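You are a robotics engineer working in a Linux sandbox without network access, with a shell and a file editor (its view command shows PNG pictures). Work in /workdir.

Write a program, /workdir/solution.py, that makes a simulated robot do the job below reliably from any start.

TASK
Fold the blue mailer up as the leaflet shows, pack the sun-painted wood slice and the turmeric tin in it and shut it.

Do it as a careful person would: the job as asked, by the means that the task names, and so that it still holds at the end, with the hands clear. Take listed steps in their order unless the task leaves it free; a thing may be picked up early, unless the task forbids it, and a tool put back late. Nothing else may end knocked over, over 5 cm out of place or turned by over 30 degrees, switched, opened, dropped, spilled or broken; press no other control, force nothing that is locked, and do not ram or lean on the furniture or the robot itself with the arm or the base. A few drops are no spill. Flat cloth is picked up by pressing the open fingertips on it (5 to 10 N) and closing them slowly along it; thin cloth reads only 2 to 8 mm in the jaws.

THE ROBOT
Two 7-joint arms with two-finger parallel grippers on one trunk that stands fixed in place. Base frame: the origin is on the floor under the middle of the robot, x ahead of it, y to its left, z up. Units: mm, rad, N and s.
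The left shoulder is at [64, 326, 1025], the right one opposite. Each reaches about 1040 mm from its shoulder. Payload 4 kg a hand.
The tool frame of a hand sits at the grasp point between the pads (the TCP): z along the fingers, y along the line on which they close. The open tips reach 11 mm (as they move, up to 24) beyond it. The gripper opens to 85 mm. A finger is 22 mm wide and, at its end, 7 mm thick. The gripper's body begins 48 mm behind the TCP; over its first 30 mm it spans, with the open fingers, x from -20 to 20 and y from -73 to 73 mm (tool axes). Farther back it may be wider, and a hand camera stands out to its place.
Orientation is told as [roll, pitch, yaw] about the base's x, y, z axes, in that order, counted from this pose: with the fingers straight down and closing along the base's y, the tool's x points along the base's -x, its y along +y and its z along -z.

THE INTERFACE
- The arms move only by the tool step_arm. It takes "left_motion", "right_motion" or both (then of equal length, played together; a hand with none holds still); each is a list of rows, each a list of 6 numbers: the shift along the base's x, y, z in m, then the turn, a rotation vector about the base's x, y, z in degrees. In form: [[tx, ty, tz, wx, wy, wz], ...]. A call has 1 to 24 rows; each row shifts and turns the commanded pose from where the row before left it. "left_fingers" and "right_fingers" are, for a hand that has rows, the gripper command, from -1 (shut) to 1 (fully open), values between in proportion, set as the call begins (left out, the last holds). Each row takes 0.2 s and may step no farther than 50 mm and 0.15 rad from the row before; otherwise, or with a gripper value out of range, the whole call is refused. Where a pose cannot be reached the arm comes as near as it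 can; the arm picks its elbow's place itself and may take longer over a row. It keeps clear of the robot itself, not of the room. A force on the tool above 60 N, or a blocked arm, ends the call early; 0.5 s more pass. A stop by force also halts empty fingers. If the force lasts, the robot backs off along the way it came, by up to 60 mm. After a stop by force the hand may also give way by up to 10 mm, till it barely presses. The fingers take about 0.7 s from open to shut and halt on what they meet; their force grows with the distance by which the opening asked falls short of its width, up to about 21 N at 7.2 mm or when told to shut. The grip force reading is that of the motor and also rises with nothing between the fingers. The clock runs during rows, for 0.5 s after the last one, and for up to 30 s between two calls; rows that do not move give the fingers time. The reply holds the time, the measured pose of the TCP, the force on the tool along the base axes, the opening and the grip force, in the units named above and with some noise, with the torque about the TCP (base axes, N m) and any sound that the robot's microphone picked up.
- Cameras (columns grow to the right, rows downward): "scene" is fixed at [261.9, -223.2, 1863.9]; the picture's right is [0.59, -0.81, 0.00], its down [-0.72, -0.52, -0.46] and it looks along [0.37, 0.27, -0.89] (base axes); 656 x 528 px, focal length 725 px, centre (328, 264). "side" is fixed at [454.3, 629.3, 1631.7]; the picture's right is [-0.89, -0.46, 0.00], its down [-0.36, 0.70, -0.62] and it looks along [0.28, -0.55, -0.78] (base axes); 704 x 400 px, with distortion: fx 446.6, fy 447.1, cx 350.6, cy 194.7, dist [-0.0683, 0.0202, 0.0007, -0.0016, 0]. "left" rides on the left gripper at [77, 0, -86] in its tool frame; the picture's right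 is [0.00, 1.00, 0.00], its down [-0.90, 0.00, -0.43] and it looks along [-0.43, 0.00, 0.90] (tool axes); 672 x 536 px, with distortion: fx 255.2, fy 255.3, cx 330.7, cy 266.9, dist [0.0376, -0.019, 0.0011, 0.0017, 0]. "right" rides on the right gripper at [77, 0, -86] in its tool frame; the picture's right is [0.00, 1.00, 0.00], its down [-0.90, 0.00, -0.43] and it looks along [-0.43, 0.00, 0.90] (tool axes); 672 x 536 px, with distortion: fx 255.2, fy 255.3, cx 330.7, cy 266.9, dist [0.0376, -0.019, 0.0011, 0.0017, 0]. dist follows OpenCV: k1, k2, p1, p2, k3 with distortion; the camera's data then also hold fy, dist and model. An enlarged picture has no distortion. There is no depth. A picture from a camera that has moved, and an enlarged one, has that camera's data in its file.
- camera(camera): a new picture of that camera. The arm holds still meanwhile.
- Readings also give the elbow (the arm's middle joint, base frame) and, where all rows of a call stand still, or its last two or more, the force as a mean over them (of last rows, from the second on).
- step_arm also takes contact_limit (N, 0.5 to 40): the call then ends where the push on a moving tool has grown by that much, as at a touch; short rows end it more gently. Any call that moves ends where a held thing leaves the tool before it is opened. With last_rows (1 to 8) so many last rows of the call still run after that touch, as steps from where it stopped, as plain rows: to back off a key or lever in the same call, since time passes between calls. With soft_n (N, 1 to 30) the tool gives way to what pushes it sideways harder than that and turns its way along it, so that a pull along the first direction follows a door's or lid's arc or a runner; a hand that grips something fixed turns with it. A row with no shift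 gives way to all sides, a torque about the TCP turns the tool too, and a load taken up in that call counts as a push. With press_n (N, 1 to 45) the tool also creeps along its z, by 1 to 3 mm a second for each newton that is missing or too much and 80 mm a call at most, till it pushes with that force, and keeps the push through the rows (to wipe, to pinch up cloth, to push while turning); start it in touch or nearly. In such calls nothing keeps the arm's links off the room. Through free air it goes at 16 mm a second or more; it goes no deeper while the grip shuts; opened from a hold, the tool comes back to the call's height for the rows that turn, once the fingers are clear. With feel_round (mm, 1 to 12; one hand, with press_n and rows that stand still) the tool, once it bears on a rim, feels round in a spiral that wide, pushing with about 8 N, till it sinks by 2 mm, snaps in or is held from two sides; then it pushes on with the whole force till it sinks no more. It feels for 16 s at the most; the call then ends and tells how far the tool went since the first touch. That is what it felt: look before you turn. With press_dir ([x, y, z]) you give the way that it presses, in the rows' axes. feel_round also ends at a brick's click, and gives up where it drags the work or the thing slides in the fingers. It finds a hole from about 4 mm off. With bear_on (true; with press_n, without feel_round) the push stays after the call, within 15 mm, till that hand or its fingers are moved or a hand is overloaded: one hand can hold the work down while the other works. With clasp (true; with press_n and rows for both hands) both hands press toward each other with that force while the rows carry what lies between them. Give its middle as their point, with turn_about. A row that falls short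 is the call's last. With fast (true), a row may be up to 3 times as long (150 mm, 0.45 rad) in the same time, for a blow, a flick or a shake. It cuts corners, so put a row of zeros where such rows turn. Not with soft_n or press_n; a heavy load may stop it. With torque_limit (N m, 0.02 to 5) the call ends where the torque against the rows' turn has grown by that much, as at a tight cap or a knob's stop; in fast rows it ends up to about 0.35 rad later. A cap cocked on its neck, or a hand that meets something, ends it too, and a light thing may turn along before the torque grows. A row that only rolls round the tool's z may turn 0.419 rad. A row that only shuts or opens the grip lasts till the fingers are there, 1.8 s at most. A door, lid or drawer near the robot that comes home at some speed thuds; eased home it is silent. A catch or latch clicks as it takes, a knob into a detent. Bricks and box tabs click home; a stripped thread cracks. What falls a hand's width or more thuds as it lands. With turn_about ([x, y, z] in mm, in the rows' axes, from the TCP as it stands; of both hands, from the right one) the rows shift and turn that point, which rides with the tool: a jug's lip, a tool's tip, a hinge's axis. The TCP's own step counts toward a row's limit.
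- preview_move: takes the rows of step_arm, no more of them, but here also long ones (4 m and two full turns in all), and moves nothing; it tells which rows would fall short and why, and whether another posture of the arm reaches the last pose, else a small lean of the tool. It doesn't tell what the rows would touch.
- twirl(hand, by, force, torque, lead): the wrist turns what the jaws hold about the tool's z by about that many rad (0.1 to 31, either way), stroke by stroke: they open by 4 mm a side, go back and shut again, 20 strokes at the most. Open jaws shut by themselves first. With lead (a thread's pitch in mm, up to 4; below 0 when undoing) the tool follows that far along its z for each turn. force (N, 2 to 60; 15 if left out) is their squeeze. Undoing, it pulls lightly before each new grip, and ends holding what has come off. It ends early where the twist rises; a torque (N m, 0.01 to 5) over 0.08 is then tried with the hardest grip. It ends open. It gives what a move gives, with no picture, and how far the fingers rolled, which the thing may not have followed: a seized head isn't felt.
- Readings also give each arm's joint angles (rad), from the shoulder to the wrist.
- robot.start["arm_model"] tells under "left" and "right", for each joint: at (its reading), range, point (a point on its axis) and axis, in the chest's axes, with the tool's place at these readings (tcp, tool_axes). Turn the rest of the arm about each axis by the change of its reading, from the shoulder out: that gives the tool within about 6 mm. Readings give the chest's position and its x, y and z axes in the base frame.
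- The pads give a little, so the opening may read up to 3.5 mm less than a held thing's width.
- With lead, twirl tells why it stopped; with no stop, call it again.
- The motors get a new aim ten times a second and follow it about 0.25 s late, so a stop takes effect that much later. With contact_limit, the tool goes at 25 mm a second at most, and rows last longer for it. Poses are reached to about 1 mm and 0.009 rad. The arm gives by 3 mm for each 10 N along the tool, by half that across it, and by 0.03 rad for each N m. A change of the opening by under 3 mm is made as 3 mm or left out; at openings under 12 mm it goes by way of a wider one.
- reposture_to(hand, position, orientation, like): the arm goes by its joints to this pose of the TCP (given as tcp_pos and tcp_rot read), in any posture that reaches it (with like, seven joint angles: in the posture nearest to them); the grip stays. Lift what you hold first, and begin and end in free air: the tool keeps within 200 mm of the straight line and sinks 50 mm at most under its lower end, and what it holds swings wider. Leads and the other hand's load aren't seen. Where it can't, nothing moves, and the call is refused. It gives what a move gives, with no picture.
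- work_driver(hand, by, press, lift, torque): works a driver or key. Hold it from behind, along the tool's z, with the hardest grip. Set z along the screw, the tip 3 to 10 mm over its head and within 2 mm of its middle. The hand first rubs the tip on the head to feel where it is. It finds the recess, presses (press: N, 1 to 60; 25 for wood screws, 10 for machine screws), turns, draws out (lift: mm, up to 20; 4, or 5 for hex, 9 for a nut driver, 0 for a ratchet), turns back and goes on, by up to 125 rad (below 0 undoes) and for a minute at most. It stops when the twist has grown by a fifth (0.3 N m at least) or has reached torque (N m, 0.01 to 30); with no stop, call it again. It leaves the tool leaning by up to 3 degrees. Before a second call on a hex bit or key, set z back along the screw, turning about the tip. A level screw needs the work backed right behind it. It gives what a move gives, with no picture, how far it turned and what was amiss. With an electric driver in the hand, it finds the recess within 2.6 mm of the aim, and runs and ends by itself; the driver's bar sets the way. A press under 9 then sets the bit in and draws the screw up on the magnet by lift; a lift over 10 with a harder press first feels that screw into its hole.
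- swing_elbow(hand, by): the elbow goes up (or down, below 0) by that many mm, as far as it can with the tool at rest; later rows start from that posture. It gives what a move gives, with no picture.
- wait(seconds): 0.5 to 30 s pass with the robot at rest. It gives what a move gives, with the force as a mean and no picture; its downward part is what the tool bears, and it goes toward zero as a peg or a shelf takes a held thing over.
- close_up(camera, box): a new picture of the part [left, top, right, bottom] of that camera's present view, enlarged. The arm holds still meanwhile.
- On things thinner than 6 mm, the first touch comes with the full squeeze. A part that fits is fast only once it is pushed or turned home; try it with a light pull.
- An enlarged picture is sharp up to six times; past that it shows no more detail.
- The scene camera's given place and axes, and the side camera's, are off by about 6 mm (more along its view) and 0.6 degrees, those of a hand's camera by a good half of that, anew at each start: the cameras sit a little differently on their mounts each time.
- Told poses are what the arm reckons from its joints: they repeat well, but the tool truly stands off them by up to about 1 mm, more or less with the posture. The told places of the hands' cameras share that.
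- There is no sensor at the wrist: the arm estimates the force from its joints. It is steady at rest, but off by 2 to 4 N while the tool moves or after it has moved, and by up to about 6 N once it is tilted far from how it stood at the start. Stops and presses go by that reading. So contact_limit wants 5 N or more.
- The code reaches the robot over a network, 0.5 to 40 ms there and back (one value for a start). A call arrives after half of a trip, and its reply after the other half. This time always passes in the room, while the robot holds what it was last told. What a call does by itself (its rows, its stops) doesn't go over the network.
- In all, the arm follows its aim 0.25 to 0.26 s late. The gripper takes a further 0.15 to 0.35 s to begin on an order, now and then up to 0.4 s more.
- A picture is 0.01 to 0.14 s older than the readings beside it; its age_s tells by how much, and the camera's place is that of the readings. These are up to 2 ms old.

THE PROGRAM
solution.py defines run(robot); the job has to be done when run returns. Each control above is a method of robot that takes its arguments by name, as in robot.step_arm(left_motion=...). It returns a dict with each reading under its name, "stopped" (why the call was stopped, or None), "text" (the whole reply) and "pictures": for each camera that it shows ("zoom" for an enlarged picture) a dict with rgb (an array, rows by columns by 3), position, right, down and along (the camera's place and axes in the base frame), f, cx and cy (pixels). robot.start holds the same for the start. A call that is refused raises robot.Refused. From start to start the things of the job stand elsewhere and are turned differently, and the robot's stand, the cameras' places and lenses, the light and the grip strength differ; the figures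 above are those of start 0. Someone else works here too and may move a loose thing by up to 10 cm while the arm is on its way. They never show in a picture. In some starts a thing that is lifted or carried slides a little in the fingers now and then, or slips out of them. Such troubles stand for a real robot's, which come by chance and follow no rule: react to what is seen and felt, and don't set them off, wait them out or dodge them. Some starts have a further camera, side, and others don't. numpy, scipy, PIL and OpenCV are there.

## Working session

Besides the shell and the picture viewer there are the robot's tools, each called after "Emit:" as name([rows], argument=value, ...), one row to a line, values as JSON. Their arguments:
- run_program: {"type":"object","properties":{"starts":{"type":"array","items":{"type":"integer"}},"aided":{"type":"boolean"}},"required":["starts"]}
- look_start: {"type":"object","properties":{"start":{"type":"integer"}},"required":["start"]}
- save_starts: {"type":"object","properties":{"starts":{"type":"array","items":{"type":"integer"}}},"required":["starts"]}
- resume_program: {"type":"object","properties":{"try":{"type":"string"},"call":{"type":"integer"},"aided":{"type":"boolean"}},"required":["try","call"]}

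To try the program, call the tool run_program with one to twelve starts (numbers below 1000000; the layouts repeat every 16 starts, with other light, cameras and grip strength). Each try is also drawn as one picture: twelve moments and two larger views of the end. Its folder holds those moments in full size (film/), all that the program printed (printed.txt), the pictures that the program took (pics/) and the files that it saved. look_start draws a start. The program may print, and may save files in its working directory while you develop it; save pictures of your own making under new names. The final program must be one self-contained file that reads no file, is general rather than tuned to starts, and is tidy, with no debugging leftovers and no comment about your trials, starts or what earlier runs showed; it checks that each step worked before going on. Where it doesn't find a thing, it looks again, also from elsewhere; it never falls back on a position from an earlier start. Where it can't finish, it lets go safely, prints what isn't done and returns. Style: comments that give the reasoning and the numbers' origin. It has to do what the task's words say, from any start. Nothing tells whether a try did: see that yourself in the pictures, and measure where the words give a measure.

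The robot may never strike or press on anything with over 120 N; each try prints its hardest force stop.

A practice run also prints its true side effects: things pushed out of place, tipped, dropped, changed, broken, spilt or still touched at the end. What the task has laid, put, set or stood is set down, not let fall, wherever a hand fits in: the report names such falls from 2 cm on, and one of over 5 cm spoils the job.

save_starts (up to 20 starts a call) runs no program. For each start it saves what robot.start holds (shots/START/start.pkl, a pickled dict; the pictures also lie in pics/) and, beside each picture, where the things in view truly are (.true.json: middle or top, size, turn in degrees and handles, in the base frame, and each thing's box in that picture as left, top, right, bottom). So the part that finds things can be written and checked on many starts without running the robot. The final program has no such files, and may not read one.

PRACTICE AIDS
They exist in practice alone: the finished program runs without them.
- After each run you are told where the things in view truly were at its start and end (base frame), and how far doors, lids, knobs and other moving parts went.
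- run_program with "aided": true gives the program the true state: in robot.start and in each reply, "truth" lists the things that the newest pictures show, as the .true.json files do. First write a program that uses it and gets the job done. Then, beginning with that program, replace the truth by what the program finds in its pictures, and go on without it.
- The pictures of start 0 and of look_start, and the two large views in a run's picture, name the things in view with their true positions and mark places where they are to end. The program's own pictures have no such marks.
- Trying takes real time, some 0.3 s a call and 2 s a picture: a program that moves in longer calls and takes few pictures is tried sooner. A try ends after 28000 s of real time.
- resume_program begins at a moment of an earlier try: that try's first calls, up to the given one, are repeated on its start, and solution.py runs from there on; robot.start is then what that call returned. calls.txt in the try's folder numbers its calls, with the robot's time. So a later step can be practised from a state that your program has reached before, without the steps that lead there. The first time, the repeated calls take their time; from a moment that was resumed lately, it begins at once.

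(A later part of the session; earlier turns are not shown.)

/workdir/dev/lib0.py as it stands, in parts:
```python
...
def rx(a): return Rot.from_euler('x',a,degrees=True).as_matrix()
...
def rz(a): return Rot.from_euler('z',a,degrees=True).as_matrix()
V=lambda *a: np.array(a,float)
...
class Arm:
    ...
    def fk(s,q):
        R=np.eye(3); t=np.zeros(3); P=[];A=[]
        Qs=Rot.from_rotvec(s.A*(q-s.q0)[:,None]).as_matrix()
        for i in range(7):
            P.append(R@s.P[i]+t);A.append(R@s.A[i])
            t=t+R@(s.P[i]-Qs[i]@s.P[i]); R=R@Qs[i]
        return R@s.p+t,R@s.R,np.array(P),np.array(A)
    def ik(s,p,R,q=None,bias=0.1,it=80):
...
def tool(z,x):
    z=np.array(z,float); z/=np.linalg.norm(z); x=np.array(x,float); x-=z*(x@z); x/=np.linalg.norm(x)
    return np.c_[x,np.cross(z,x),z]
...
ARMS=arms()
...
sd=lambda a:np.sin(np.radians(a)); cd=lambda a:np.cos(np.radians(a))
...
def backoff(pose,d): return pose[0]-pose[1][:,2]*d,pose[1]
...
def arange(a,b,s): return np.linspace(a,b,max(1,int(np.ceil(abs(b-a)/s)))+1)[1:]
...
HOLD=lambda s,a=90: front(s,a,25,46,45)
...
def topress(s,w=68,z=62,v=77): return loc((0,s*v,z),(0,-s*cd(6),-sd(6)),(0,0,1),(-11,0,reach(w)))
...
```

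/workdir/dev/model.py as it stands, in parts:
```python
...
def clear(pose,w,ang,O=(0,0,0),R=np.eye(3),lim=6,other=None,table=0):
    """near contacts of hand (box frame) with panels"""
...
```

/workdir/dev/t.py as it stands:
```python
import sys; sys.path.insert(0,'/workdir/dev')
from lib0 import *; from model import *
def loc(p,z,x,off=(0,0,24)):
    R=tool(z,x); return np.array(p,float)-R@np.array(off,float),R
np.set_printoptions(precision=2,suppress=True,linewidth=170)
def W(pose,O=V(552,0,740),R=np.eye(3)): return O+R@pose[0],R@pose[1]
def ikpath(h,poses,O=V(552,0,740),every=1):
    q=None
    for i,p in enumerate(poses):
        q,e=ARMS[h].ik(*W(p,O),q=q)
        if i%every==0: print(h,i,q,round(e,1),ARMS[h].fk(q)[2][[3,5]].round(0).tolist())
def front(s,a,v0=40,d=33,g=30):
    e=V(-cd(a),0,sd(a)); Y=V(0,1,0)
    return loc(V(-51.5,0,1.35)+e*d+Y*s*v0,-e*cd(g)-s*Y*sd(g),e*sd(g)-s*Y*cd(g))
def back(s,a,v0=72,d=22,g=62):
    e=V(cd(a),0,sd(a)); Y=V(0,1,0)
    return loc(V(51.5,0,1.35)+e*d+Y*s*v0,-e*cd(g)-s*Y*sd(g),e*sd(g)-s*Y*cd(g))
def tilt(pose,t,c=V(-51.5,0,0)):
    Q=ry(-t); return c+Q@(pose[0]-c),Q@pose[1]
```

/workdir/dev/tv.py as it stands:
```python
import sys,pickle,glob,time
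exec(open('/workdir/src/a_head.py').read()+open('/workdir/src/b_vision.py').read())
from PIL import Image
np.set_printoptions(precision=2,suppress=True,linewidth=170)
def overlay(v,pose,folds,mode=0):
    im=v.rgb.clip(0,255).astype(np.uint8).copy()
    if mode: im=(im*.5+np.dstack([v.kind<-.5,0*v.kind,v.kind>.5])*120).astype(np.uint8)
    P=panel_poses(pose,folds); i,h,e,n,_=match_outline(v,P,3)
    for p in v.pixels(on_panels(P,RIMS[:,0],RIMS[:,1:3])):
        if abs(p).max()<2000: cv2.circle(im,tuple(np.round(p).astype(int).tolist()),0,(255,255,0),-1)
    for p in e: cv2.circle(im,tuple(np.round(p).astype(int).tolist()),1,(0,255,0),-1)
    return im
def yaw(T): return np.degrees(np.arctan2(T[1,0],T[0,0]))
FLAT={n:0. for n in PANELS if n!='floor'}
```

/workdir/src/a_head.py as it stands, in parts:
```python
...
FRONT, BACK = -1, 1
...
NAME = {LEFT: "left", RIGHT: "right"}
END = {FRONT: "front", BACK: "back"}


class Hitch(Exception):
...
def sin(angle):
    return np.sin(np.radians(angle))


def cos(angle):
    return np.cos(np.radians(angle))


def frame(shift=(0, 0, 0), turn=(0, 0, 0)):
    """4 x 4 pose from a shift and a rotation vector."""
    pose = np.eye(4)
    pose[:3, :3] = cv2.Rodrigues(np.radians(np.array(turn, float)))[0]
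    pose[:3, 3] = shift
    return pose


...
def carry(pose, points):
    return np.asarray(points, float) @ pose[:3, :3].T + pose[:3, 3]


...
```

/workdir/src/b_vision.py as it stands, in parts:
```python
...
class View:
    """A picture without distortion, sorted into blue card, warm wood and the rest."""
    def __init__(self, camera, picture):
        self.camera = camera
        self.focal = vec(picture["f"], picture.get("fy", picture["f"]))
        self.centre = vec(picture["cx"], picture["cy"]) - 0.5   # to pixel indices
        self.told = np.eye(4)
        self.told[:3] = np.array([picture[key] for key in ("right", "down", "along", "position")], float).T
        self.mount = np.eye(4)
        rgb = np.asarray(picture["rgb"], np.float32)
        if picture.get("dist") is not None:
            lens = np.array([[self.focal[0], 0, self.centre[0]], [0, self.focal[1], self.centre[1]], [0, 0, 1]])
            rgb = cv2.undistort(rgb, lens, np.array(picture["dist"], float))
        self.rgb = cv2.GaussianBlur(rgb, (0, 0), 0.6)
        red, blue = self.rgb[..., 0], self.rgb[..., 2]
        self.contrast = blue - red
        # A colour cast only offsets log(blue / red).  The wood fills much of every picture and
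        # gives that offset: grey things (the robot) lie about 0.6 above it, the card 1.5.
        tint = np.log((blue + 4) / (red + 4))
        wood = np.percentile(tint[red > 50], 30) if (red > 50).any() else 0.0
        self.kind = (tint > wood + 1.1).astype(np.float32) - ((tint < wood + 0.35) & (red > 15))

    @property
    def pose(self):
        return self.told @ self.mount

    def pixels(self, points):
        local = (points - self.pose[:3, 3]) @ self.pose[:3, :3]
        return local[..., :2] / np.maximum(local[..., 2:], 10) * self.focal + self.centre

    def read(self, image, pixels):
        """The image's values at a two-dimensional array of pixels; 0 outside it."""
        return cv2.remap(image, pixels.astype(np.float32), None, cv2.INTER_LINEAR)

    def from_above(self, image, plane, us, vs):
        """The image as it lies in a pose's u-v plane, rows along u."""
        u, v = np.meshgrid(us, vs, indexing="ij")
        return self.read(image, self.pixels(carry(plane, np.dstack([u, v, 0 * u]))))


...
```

View /workdir/pics/m.png

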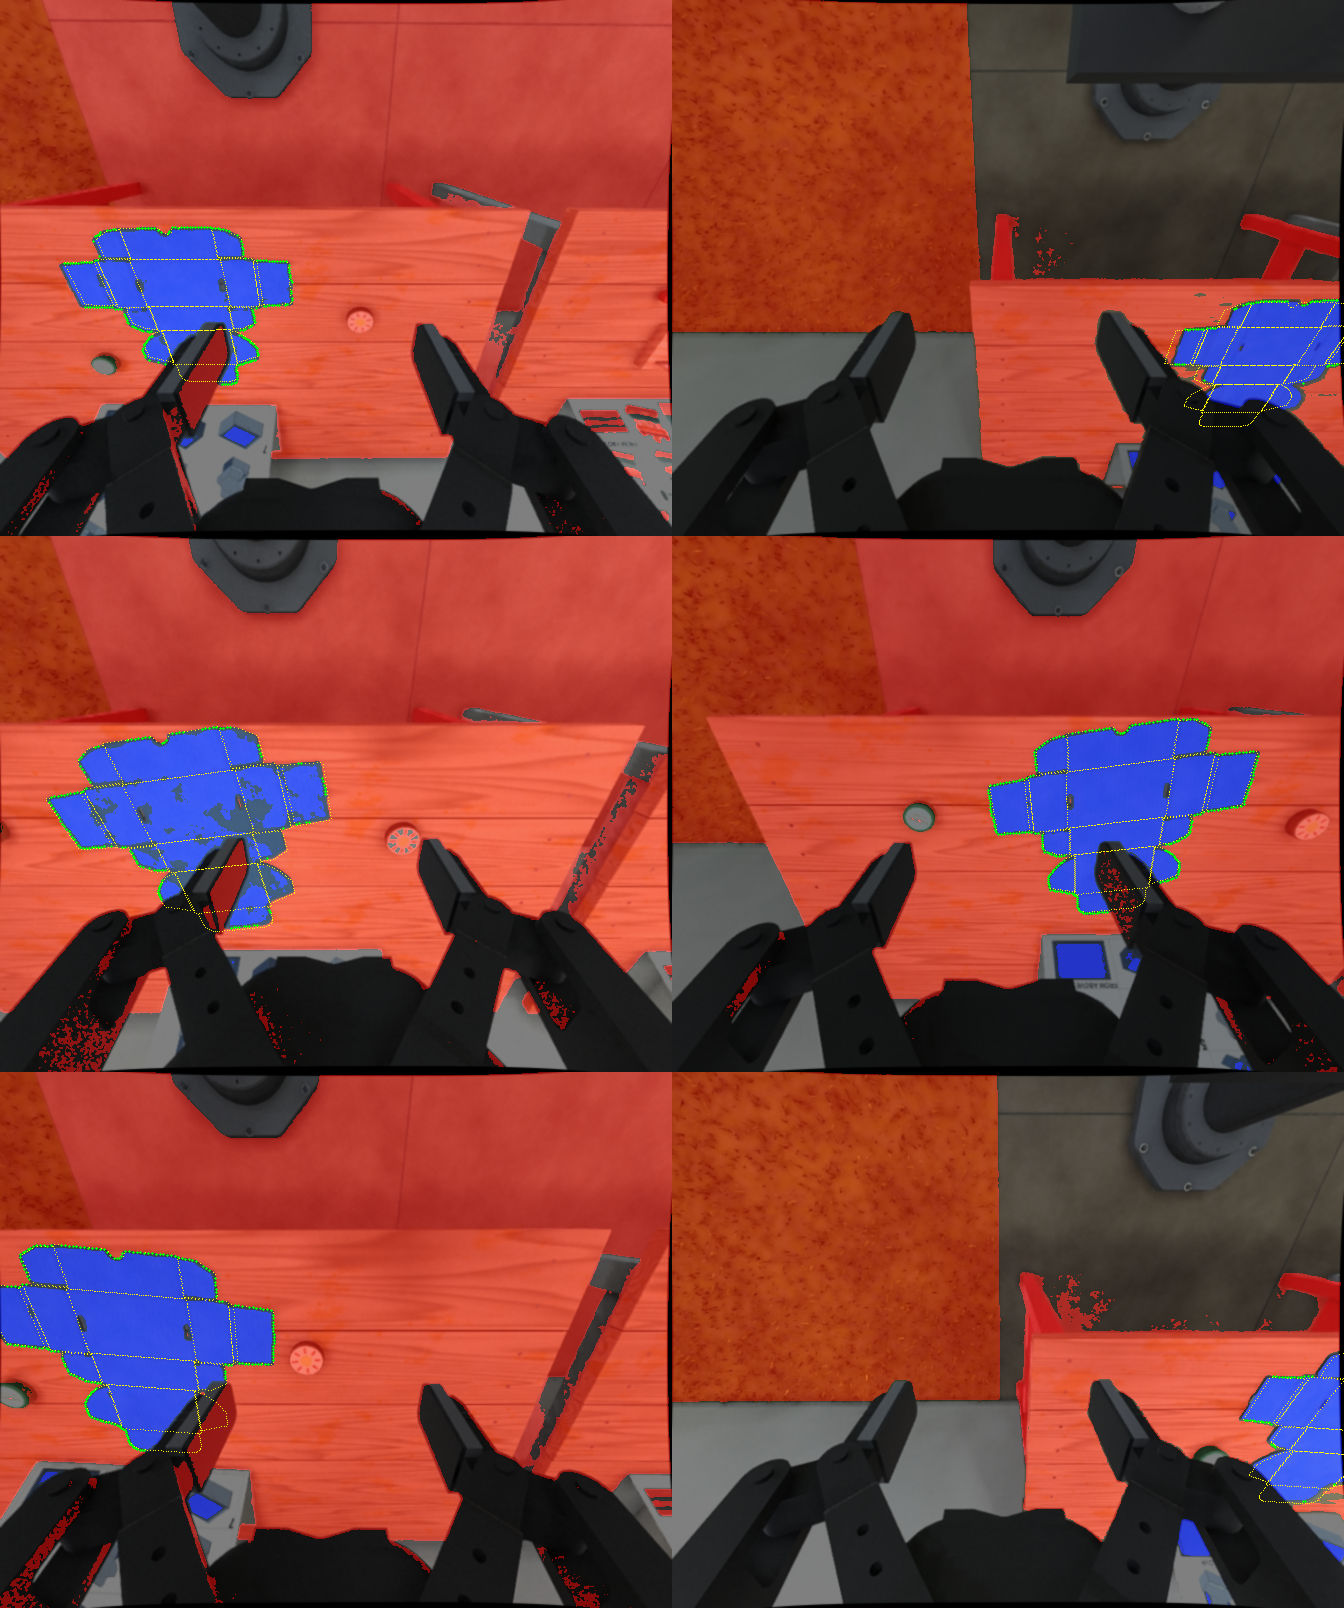

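```bash
cd /workdir; python3 - <<'E'
s=open('src/b_vision.py').read()
a=s.index('        # A colour cast only offsets'); b=s.index('    @property')
s=s[:a]+'''        # log(blue / red) is about 0.7 on the card, 0 on the grey robot and -0.45 on the wood.
        tint = np.log((blue + 4) / (red + 4))
        self.kind = (tint > 0.35).astype(np.float32) - ((tint < -0.1) & (red > 35))

'''+s[b:]
s+='''def find_thing(view, name, plane, reach):
    """Middle of a thing's top within reach of a plane's origin, or None."""
    span = np.arange(-reach - 30, reach + 31.0)
    rgb = view.from_above(view.rgb, plane, span, span) + 4
    redness = np.log(rgb[..., 0] / rgb[..., 1])
    u, v = np.mgrid[-28:29, -28:29]
    radius, bearing = np.hypot(u, v), np.arctan2(v, u)

    def mean(image, where, weight=1.0):
        return cv2.filter2D(image, -1, (where * weight / where.sum()).astype(np.float32))

    if name == TIN:
        # A green rim (20 to 26 mm from the middle) all round a white label.
        rim = (radius > 21) & (radius < 25.5)
        sectors = np.sort([mean(redness, rim & (np.cos(bearing - k * np.pi / 4) > 0.92)) for k in range(8)], axis=0)
        score = (mean(redness, radius < 18) - sectors[:6].mean(0) / 2 - sectors[5] / 2) / 0.3
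    else:
        # Eight red rays, 14 to 22 mm from the middle, on a face that is not blue.
        rays = (radius > 14) & (radius < 22)
        score = np.hypot(mean(redness, rays, np.cos(8 * bearing)), mean(redness, rays, np.sin(8 * bearing))) / 0.035
    score[mean(view.from_above(view.kind, plane, span, span).clip(0), radius < 24) > 0.2] = 0
    score = score[30:-30, 30:-30]
    row, column = np.unravel_index(score.argmax(), score.shape)
    if DEBUG: return carry(plane, (row - reach, column - reach, 0)), score.max(), score
    return carry(plane, (row - reach, column - reach, 0)) if score.max() > 1 else None


def find_table_edge(views, height, y):
    """x of the table's front edge near y, where the dull floor gives way to the warm wood."""
    xs, ys = np.arange(340.0, 620.0), np.arange(y - 70.0, y + 70.0, 2)
    rises = []
    for view in views:
        red = view.from_above(view.rgb[..., 0], frame((0, 0, height)), xs, ys)
        profile = np.log(np.median(red, axis=1) + 4)
        # Medians over 15 mm pass over the dark joints between the planks.
        level = np.median(np.lib.stride_tricks.sliding_window_view(profile, 15), axis=1)
        sharp = profile[17:-13] - profile[13:-17]
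        rises.append(np.minimum(level[15:-1] - level[:-16], sharp) * (red[:-30].min(1) > 0))
    rise = np.median(rises, axis=0)
    return xs[15 + rise.argmax()] if rise.max() > 0.1 else None


'''
open('src/b_vision.py','w').write(s)
h=open('src/a_head.py').read()
h=h.replace('END = {FRONT: "front", BACK: "back"}\n','END = {FRONT: "front", BACK: "back"}\nSLICE, TIN = "wood slice", "turmeric tin"\n')
open('src/a_head.py','w').write(h)
E
cat > /tmp/t2.py <<'E'
exec(open('/workdir/dev/tv.py').read())
import json
DEBUG=1
for i in range(16):
    st=pickle.load(open(f'/workdir/shots/{i}/start.pkl','rb')); out=[]
    for c in('left','right','scene'):
        v=View(c,st['pictures'][c])
        T=(lambda t:t if isinstance(t,list) else t['things'])(json.load(open(f'/workdir/shots/{i}/pics/000_{c}.true.json')))
        for n,tn,y in((SLICE,'sun-painted wood slice',280),(TIN,'turmeric tin',-280)):
            t=[x for x in T if x['name']==tn]
            p,sc,S=find_thing(v,n,frame((700,y,756.5)),230)
            if t:
                t=np.array(t[0]['centre'][:2]); r,cc=(t-(700,y)+230).astype(int); S2=S.copy(); S2[max(0,r-25):r+25,max(0,cc-25):cc+25]=0
                out.append(f"{c[0]}{n[0]} e={np.linalg.norm(p[:2]-t):.0f} {sc:.1f}/{S2.max():.1f}")
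            else: out.append(f'{c[0]}{n[0]} -/{sc:.1f}')
    print(i,' | '.join(out),[find_table_edge([View(c,st['pictures'][c])],740,y) for c,y in(('left',250),('right',-250))])
E
python3 /tmp/t2.py
```

```text
0 lw e=11 0.9/0.8 | lt e=350 1.8/1.8 | rw e=347 0.3/0.3 | rt e=185 0.6/0.6 | sw e=6 2.0/0.9 | st e=12 1.1/0.5 [np.float64(486.0), np.float64(483.0)]
1 lw e=256 0.9/0.9 | lt e=388 0.1/0.1 | rw e=260 1.0/1.0 | rt e=169 1.1/1.1 | sw e=9 1.9/0.6 | st e=9 1.1/0.5 [None, np.float64(481.0)]
2 lw e=1 1.7/0.9 | lt e=375 1.4/1.4 | rw e=326 0.3/0.3 | rt e=321 0.8/0.8 | sw e=10 2.0/0.7 | st e=5 1.2/0.5 [np.float64(477.0), np.float64(472.0)]
3 lw e=361 1.1/1.1 | lt e=407 0.2/0.2 | rw e=387 1.2/1.2 | rt e=105 1.3/1.3 | sw e=15 1.9/0.6 | st e=14 1.0/0.6 [np.float64(485.0), np.float64(483.0)]
4 lw e=6 0.9/0.7 | lt e=327 1.1/1.1 | rw e=7 1.2/1.2 | rt e=4 1.0/0.6 | sw e=16 1.4/0.7 | st e=11 0.7/0.5 [np.float64(478.0), np.float64(477.0)]
5 lw e=289 1.0/1.0 | lt e=298 0.3/0.3 | rw e=308 0.1/0.1 | rt e=8 0.6/0.5 | sw e=1 0.5/0.2 | st e=157 0.4/0.4 [np.float64(480.0), np.float64(477.0)]
6 lw e=3 0.8/0.6 | lt e=271 0.9/0.9 | rw e=372 1.1/1.1 | rt e=8 0.8/0.6 | sw e=3 1.9/0.6 | st e=5 1.1/0.6 [np.float64(476.0), np.float64(477.0)]
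7 lw e=4 1.8/0.6 | lt e=2 0.7/0.7 | rw e=251 1.3/1.3 | rt e=262 1.1/1.1 | sw e=8 2.3/0.6 | st e=15 1.2/0.6 [np.float64(476.0), np.float64(475.0)]
8 lw e=1 1.9/0.7 | lt e=320 0.9/0.9 | rw e=275 0.2/0.2 | rt e=270 0.5/0.5 | sw e=10 1.1/0.7 | st e=333 1.1/1.1 [np.float64(477.0), np.float64(477.0)]
9 lw e=4 1.9/0.9 | lt e=391 1.6/1.6 | rw e=361 0.2/0.2 | rt e=220 0.5/0.5 | sw e=12 2.0/0.7 | st e=17 1.3/0.6 [np.float64(483.0), np.float64(475.0)]
10 lw e=5 1.3/0.7 | lt e=228 1.6/1.6 | rw e=9 0.7/0.6 | rt e=1 0.9/0.6 | sw e=15 1.7/0.8 | st e=219 0.9/0.9 [np.float64(479.0), np.float64(481.0)]
11 lw e=2 1.1/0.8 | lt e=336 1.8/1.8 | rw e=307 1.2/1.2 | rt e=258 1.4/1.4 | sw e=13 1.7/0.6 | st e=2 1.2/0.6 [np.float64(481.0), np.float64(481.0)]
12 lw e=12 0.9/0.8 | lt e=205 0.6/0.6 | rw e=381 1.0/1.0 | rt e=165 1.0/1.0 | sw e=10 1.7/0.5 | st e=3 1.0/0.6 [np.float64(487.0), np.float64(479.0)]
13 lw e=3 1.9/0.7 | lt e=284 0.7/0.7 | rw e=210 1.0/1.0 | rt e=7 0.8/0.7 | sw e=5 1.9/0.5 | st e=2 1.1/0.6 [np.float64(483.0), np.float64(479.0)]
14 lw e=2 1.1/0.9 | lt e=346 1.0/1.0 | rw e=292 1.2/1.2 | rt e=240 1.2/1.2 | sw e=6 2.1/0.8 | st e=11 1.1/0.6 [np.float64(478.0), np.float64(477.0)]
15 lw e=3 1.0/0.7 | lt e=336 1.1/1.1 | rw e=307 1.0/1.0 | rt e=8 0.8/0.6 | sw e=4 1.4/0.4 | st e=6 0.9/0.6 [np.float64(477.0), np.float64(473.0)]
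```

```bash
cd /workdir; python3 - <<'E'
s=open('src/b_vision.py').read()
a=s.index('def find_thing'); b=s.index('def find_table_edge')
s=s[:a]+'''def find_thing(view, name, plane, reach):
    """Middle of a thing's top within reach of a plane's origin, or None."""
    span = np.arange(-reach - 30, reach + 31.0)
    red, green, blue = np.log(view.from_above(view.rgb, plane, span, span) + 4).transpose(2, 0, 1)
    u, v = np.mgrid[-28:29, -28:29]
    radius, bearing = np.hypot(u, v), np.arctan2(v, u)

    def mean(image, where, weight=1.0):
        return cv2.filter2D(image, -1, (where * weight / where.sum()).astype(np.float32))

    if name == TIN:
        # A green rim, 20 to 26 mm from the middle, all round a brighter white label.
        greenness = green - np.maximum(red, blue)
        rim, label = (radius > 21) & (radius < 25.5), radius < 18
        sectors = [mean(greenness, rim & (np.cos(bearing - k * np.pi / 3) > 0.86)) for k in range(6)]
        score = mean(greenness, rim) - mean(greenness, label)
        sure = (np.min(sectors, axis=0) > 0.05) & (mean(red, label) > mean(red, rim) + 0.25) & (score > 0.1)
    else:
        # Eight red rays, 14 to 22 mm out, round a yellow middle.  Their wave's share of the ring's
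        # variation would be 0.71 for a pure sine; edges and wood grain stay under 0.3.
        redness, rays = red - green, (radius > 15) & (radius < 21)
        score = np.hypot(mean(redness, rays, np.cos(8 * bearing)), mean(redness, rays, np.sin(8 * bearing)))
        spread = np.sqrt(np.maximum(mean(redness ** 2, rays) - mean(redness, rays) ** 2, 1e-4))
        yellower = mean(green - blue, radius < 6) - mean(green - blue, rays)
        sure = (score > 0.42 * spread) & (score > 0.012) & (yellower > 0.1) & (mean(red - blue, rays) > 0)
    score = (score * sure)[30:-30, 30:-30]
    row, column = np.unravel_index(score.argmax(), score.shape)
    if DEBUG: return carry(plane, (row - reach, column - reach, 0)), score.max()*10, score*10
    return carry(plane, (row - reach, column - reach, 0)) if score.max() > 0 else None


'''+s[b:]
open('src/b_vision.py','w').write(s)
E
sed -i 's/out.append(f"{c\[0\]}{n\[0\]} e=/sc>0 and out.append(f"{c[0]}{n[0]} e=/; s/,\[find_table_edge.*$/)/' /tmp/t2.py; time python3 /tmp/t2.py
```

```text
0 lw e=11 0.3/0.0 | lt e=23 1.7/0.0 | sw e=6 0.8/0.0 | st e=12 3.2/0.0
1 rw e=3 0.4/0.0 | rt e=1 2.6/-0.0 | sw e=9 0.7/0.0 | st e=10 3.1/0.0
2 lw e=1 0.7/0.0 | lt e=17 2.3/0.0 | sw e=10 0.8/0.0 | st e=5 3.0/0.0
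3 rw e=18 0.2/0.0 | rt e=5 2.3/-0.0 | sw e=15 0.7/0.0 | st e=15 2.7/-0.0
4 lw e=6 0.3/0.0 | rw e=7 0.5/0.0 | rt e=4 2.5/-0.0 | sw e=16 0.5/0.0
5 rt e=8 1.8/0.0 | sw e=1 0.2/0.0
6 lw e=3 0.3/0.0 | lt e=12 2.3/-0.0 | rw e=16 0.3/0.0 | rt e=9 2.3/-0.0 | sw e=3 0.7/0.0 | st e=5 3.2/-0.0
7 lw e=4 0.7/0.0 | lt e=2 2.0/-0.0 | rt e=2 2.5/-0.0 | sw e=8 0.8/0.0 | st e=15 2.8/0.0
8 lw e=1 0.7/0.0 | sw e=10 0.4/0.0 | st e=6 1.9/-0.0
9 lw e=4 0.7/0.0 | lt e=7 2.1/-0.0 | sw e=12 0.7/0.0 | st e=17 3.3/-0.0
10 lw e=5 0.5/0.0 | lt e=4 2.8/-0.0 | rw e=9 0.3/0.0 | rt e=1 2.5/-0.0 | sw e=15 0.7/0.0
11 lw e=2 0.4/0.0 | lt e=4 2.2/-0.0 | rw e=2 0.3/0.0 | rt e=3 2.6/-0.0 | sw e=13 0.6/0.0 | st e=3 3.1/-0.0
12 lw e=12 0.3/0.0 | rw e=14 0.2/0.0 | rt e=4 2.0/-0.0 | sw e=10 0.6/0.0 | st e=2 2.2/0.0
13 lw e=4 0.7/0.0 | rw e=4 0.3/0.0 | rt e=7 2.2/0.0 | sw e=5 0.7/0.0 | st e=2 3.2/0.0
14 lw e=2 0.4/0.0 | lt e=5 2.4/0.0 | rw e=2 0.4/0.0 | rt e=2 2.4/-0.0 | sw e=6 0.8/0.0 | st e=11 3.1/-0.0
15 lw e=3 0.4/0.0 | rw e=15 0.3/0.0 | rt e=8 2.4/-0.0 | sw e=4 0.5/0.0 | st e=6 2.6/-0.0
real	0m6.267s
user	0m6.377s
sys	0m0.265s
```

```bash
cd /workdir; cat > /tmp/t3.py <<'E'
import sys; sys.path.insert(0,'/workdir/dev')
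from t import *
O=V(580,0,740)
def fam(s,u,v,z,pitch,yaw=0):
    R=rz(s*yaw)@tool((0,-s*cd(pitch),-sd(pitch)),(0,-s*sd(pitch),cd(pitch))); return V(u,s*v,z),R
for n,a in dict(ready=(0,230,160,55),outer=(-20,340,270,65),c2=(20,200,200,90),c3=(-110,190,170,65,50),c4=(110,190,200,85,-60),c5=(-40,170,200,75,95)).items():
    for s,h in((1,'left'),(-1,'right')):
        p=fam(s,*a); q,e=ARMS[h].ik(*W(p,O)); print(n,h,q,round(e,1),ARMS[h].fk(q)[2][[3,5]].round(0).tolist())
    print('   ',clear(fam(1,*a),85,{},other=(fam(-1,*a),85)))
full={'front':90,'back':90,**{k+n:90 for k in('fear','bear','outer','top','inner') for n in 'LR'}}
def pack(s,u,v,tilt,lean=15,z=0):
    R=tool((sd(lean),0,-cd(lean)),(-1,0,0)); p=V(u,v,2.7+12)-R@V(0,0,15)
    h=np.sign(v); Q=rx(h*tilt); c=V(u,v-h*27,2.7)
    return c+Q@(p-c)+V(0,0,z),Q@R
for s,u,v in((1,17,-33),(-1,-10,33)):
  for lean in(10,15):
    for tl in(6,10):
        print(u,lean,tl,[clear(pack(s,u,v,tl,lean,z),w,full,lim=5) for w,z in((54,0),(60,0),(60,20),(60,45))])
wings={**full,'wingL':90,'tuck':57}
print('hold L with wing',clear(HOLD(1),30,wings),'| R',[clear(backoff(HOLD(-1),d),30,wings) for d in(0,20,50,90)])
print('topress',clear(topress(1,v=79),68,wings))
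E
python3 /tmp/t3.py
```

```text
ready left [-0.57  0.86 -0.78  1.49 -0.06  0.96  1.61] 0.0 [[322.0, 508.0, 1302.0], [580.0, 408.0, 1153.0]]
ready right [-0.57  0.86 -0.78  1.49 -0.06  0.96  1.61] 0.0 [[322.0, -508.0, 1302.0], [580.0, -408.0, 1153.0]]
    other cam/cam:390
outer left [-0.62  0.63 -0.62  1.31 -0.09  1.34  1.68] 0.0 [[255.0, 477.0, 1367.0], [560.0, 471.0, 1290.0]]
outer right [-0.62  0.63 -0.62  1.31 -0.09  1.34  1.68] 0.0 [[255.0, -477.0, 1367.0], [560.0, -471.0, 1290.0]]
    other cam/cam:568
c2 left [ 0.19  0.67 -0.07  1.25  0.05  1.23  1.3 ] 0.0 [[316.0, 285.0, 1355.0], [600.0, 200.0, 1250.0]]
c2 right [ 0.19  0.67 -0.07  1.25  0.05  1.23  1.3 ] 0.0 [[316.0, -285.0, 1355.0], [600.0, -200.0, 1250.0]]
    other cam/cam:200
c3 left [-0.3   0.33 -0.59  2.16 -0.04  0.32  0.5 ] 0.0 [[185.0, 375.0, 1424.0], [370.0, 274.0, 1190.0]]
c3 right [-0.3   0.33 -0.59  2.16 -0.04  0.32  0.5 ] 0.0 [[185.0, -375.0, 1424.0], [370.0, -274.0, 1190.0]]
    other knu+/knu-:269
c4 left [ 0.16  0.99 -0.11  0.61  0.03  1.61  2.39] 0.0 [[408.0, 280.0, 1255.0], [713.0, 204.0, 1248.0]]
c4 right [ 0.16  0.99 -0.11  0.61  0.03  1.61  2.39] 0.0 [[408.0, -280.0, 1255.0], [713.0, -204.0, 1248.0]]
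    other vis/vis:234
c5 left [ 0.51  0.41  0.17  1.73  0.07  0.76 -0.5 ] 0.0 [[211.0, 251.0, 1410.0], [460.0, 163.0, 1239.0]]
c5 right [ 0.51  0.41  0.17  1.73  0.07  0.76 -0.5 ] 0.0 [[211.0, -251.0, 1409.0], [460.0, -163.0, 1239.0]]
    other knu+/knu-:188
17 10 6 ['base/pad+:4.4 lid/blk:-2.9 tuck/blk:3.1 outerR/knu-:-1.4 outerR/cou-:-0.4 topR/knu-:-4.2 topR/cou-:-0.4 innerR/knu-:-4.2 innerR/cou-:0.2', 'lid/blk:-2.9 tuck/blk:3.1 bearR/fol-:3.3 outerR/knu-:-1.3 outerR/cou-:1.4 topR/knu-:-4.0 topR/cou-:1.4 innerR/knu-:-4.0 innerR/fol-:0.4', 'lid/blk:-2.9 tuck/blk:-0.4 bearR/fol-:3.4 topR/fol-:2.2 innerR/fol-:0.4', 'lid/blk:4.0 tuck/blk:-2.9']
17 10 10 ['base/pad+:3.9 lid/blk:-2.9 tuck/blk:2.8 outerR/knu-:5.0 topR/knu-:1.5 topR/cou-:4.8 innerR/knu-:1.5 innerR/fol-:4.6', 'base/pad+:4.7 lid/blk:-2.9 tuck/blk:2.8 bearR/fol-:4.9 topR/knu-:1.7 innerR/knu-:1.7 innerR/fol-:1.9', 'lid/blk:-2.9 tuck/blk:-0.7 topR/fol-:4.1 innerR/fol-:2.1', 'lid/blk:3.5 tuck/blk:-2.9']
17 15 6 ['base/pad+:3.5 outerR/knu-:-3.0 outerR/cou-:-1.8 topR/knu-:-5.3 topR/cou-:-1.8 innerR/knu-:-5.3 innerR/cou-:-1.6', 'base/pad+:4.5 bearR/fol-:3.3 outerR/knu-:-2.8 outerR/cou-:-0.3 topR/knu-:-5.1 topR/cou-:-0.3 innerR/knu-:-5.1 innerR/cou-:-0.0', 'bearR/fol-:3.4 topR/fol-:2.2 innerR/fol-:0.4', 'topR/fol-:4.7 innerR/fol-:4.7']
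17 15 10 ['base/pad+:3.0 outerR/knu-:3.1 outerR/cou-:3.4 topR/knu-:-0.3 topR/cou-:3.0 innerR/knu-:-0.3 innerR/cou-:3.0', 'base/pad+:3.8 bearR/fol-:4.8 outerR/knu-:3.3 topR/knu-:-0.1 topR/cou-:4.8 innerR/knu-:-0.1 innerR/fol-:1.9', 'bearR/fol-:4.9 topR/fol-:4.1 innerR/fol-:1.7', '']
-10 10 6 ['base/pad-:4.5 fearL/knu+:0.3 fearL/cou+:3.9 outerL/knu+:-1.5 outerL/cou+:-0.3 topL/knu+:-4.2 topL/cou+:-0.4 innerL/knu+:-4.2 innerL/cou+:0.2', 'fearL/knu+:0.5 fearL/fol+:3.3 bearL/fol+:4.6 outerL/knu+:-1.3 outerL/cou+:1.5 topL/knu+:-4.0 topL/cou+:1.4 innerL/knu+:-4.0 innerL/fol+:0.5', 'fearL/fol+:3.4 topL/fol+:2.2 innerL/fol+:0.4', '']
-10 10 10 ['base/pad-:4.0 outerL/knu+:5.0 topL/knu+:1.5 topL/cou+:4.8 innerL/knu+:1.5 innerL/fol+:4.7', 'base/pad-:4.7 fearL/fol+:4.9 topL/knu+:1.7 innerL/knu+:1.7 innerL/fol+:1.9', 'fearL/fol+:4.9 topL/fol+:4.1 innerL/fol+:2.0', '']
-10 15 6 ['base/pad-:3.6 fearL/knu+:-1.6 fearL/cou+:1.9 outerL/knu+:-3.1 outerL/cou+:-1.9 topL/knu+:-5.3 topL/cou+:-1.8 innerL/knu+:-5.3 innerL/cou+:-1.6', 'base/pad-:4.5 fearL/knu+:-1.4 fearL/fol+:3.3 bearL/fol+:4.8 outerL/knu+:-2.9 outerL/cou+:-0.4 topL/knu+:-5.1 topL/cou+:-0.3 innerL/knu+:-5.1 innerL/cou+:-0.0', 'fearL/fol+:3.4 topL/fol+:2.2 innerL/fol+:0.3', 'topL/fol+:4.7 innerL/fol+:4.7']
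-10 15 10 ['base/pad-:3.1 fearL/knu+:4.4 outerL/knu+:3.1 outerL/cou+:3.5 topL/knu+:-0.3 topL/cou+:3.0 innerL/knu+:-0.3 innerL/cou+:3.0', 'base/pad-:3.8 fearL/knu+:4.6 fearL/fol+:4.7 outerL/knu+:3.3 topL/knu+:-0.1 topL/cou+:4.8 innerL/knu+:-0.1 innerL/fol+:1.9', 'fearL/fol+:4.7 topL/fol+:4.1 innerL/fol+:1.8', '']
hold L with wing wingL/cou-:-5.0 wingL/dri-:5.9 | R ['', '', '', '']
topress front/fol+:5.4 back/fol-:5.4 fearL/pad+:3.5 bearL/pad-:3.5 outerL/pad+:0.7 outerL/pad-:0.7 topL/pad+:0.4 topL/pad-:0.4 innerL/pad+:2.0 innerL/pad-:2.0 wingL/pad-:4.3
```

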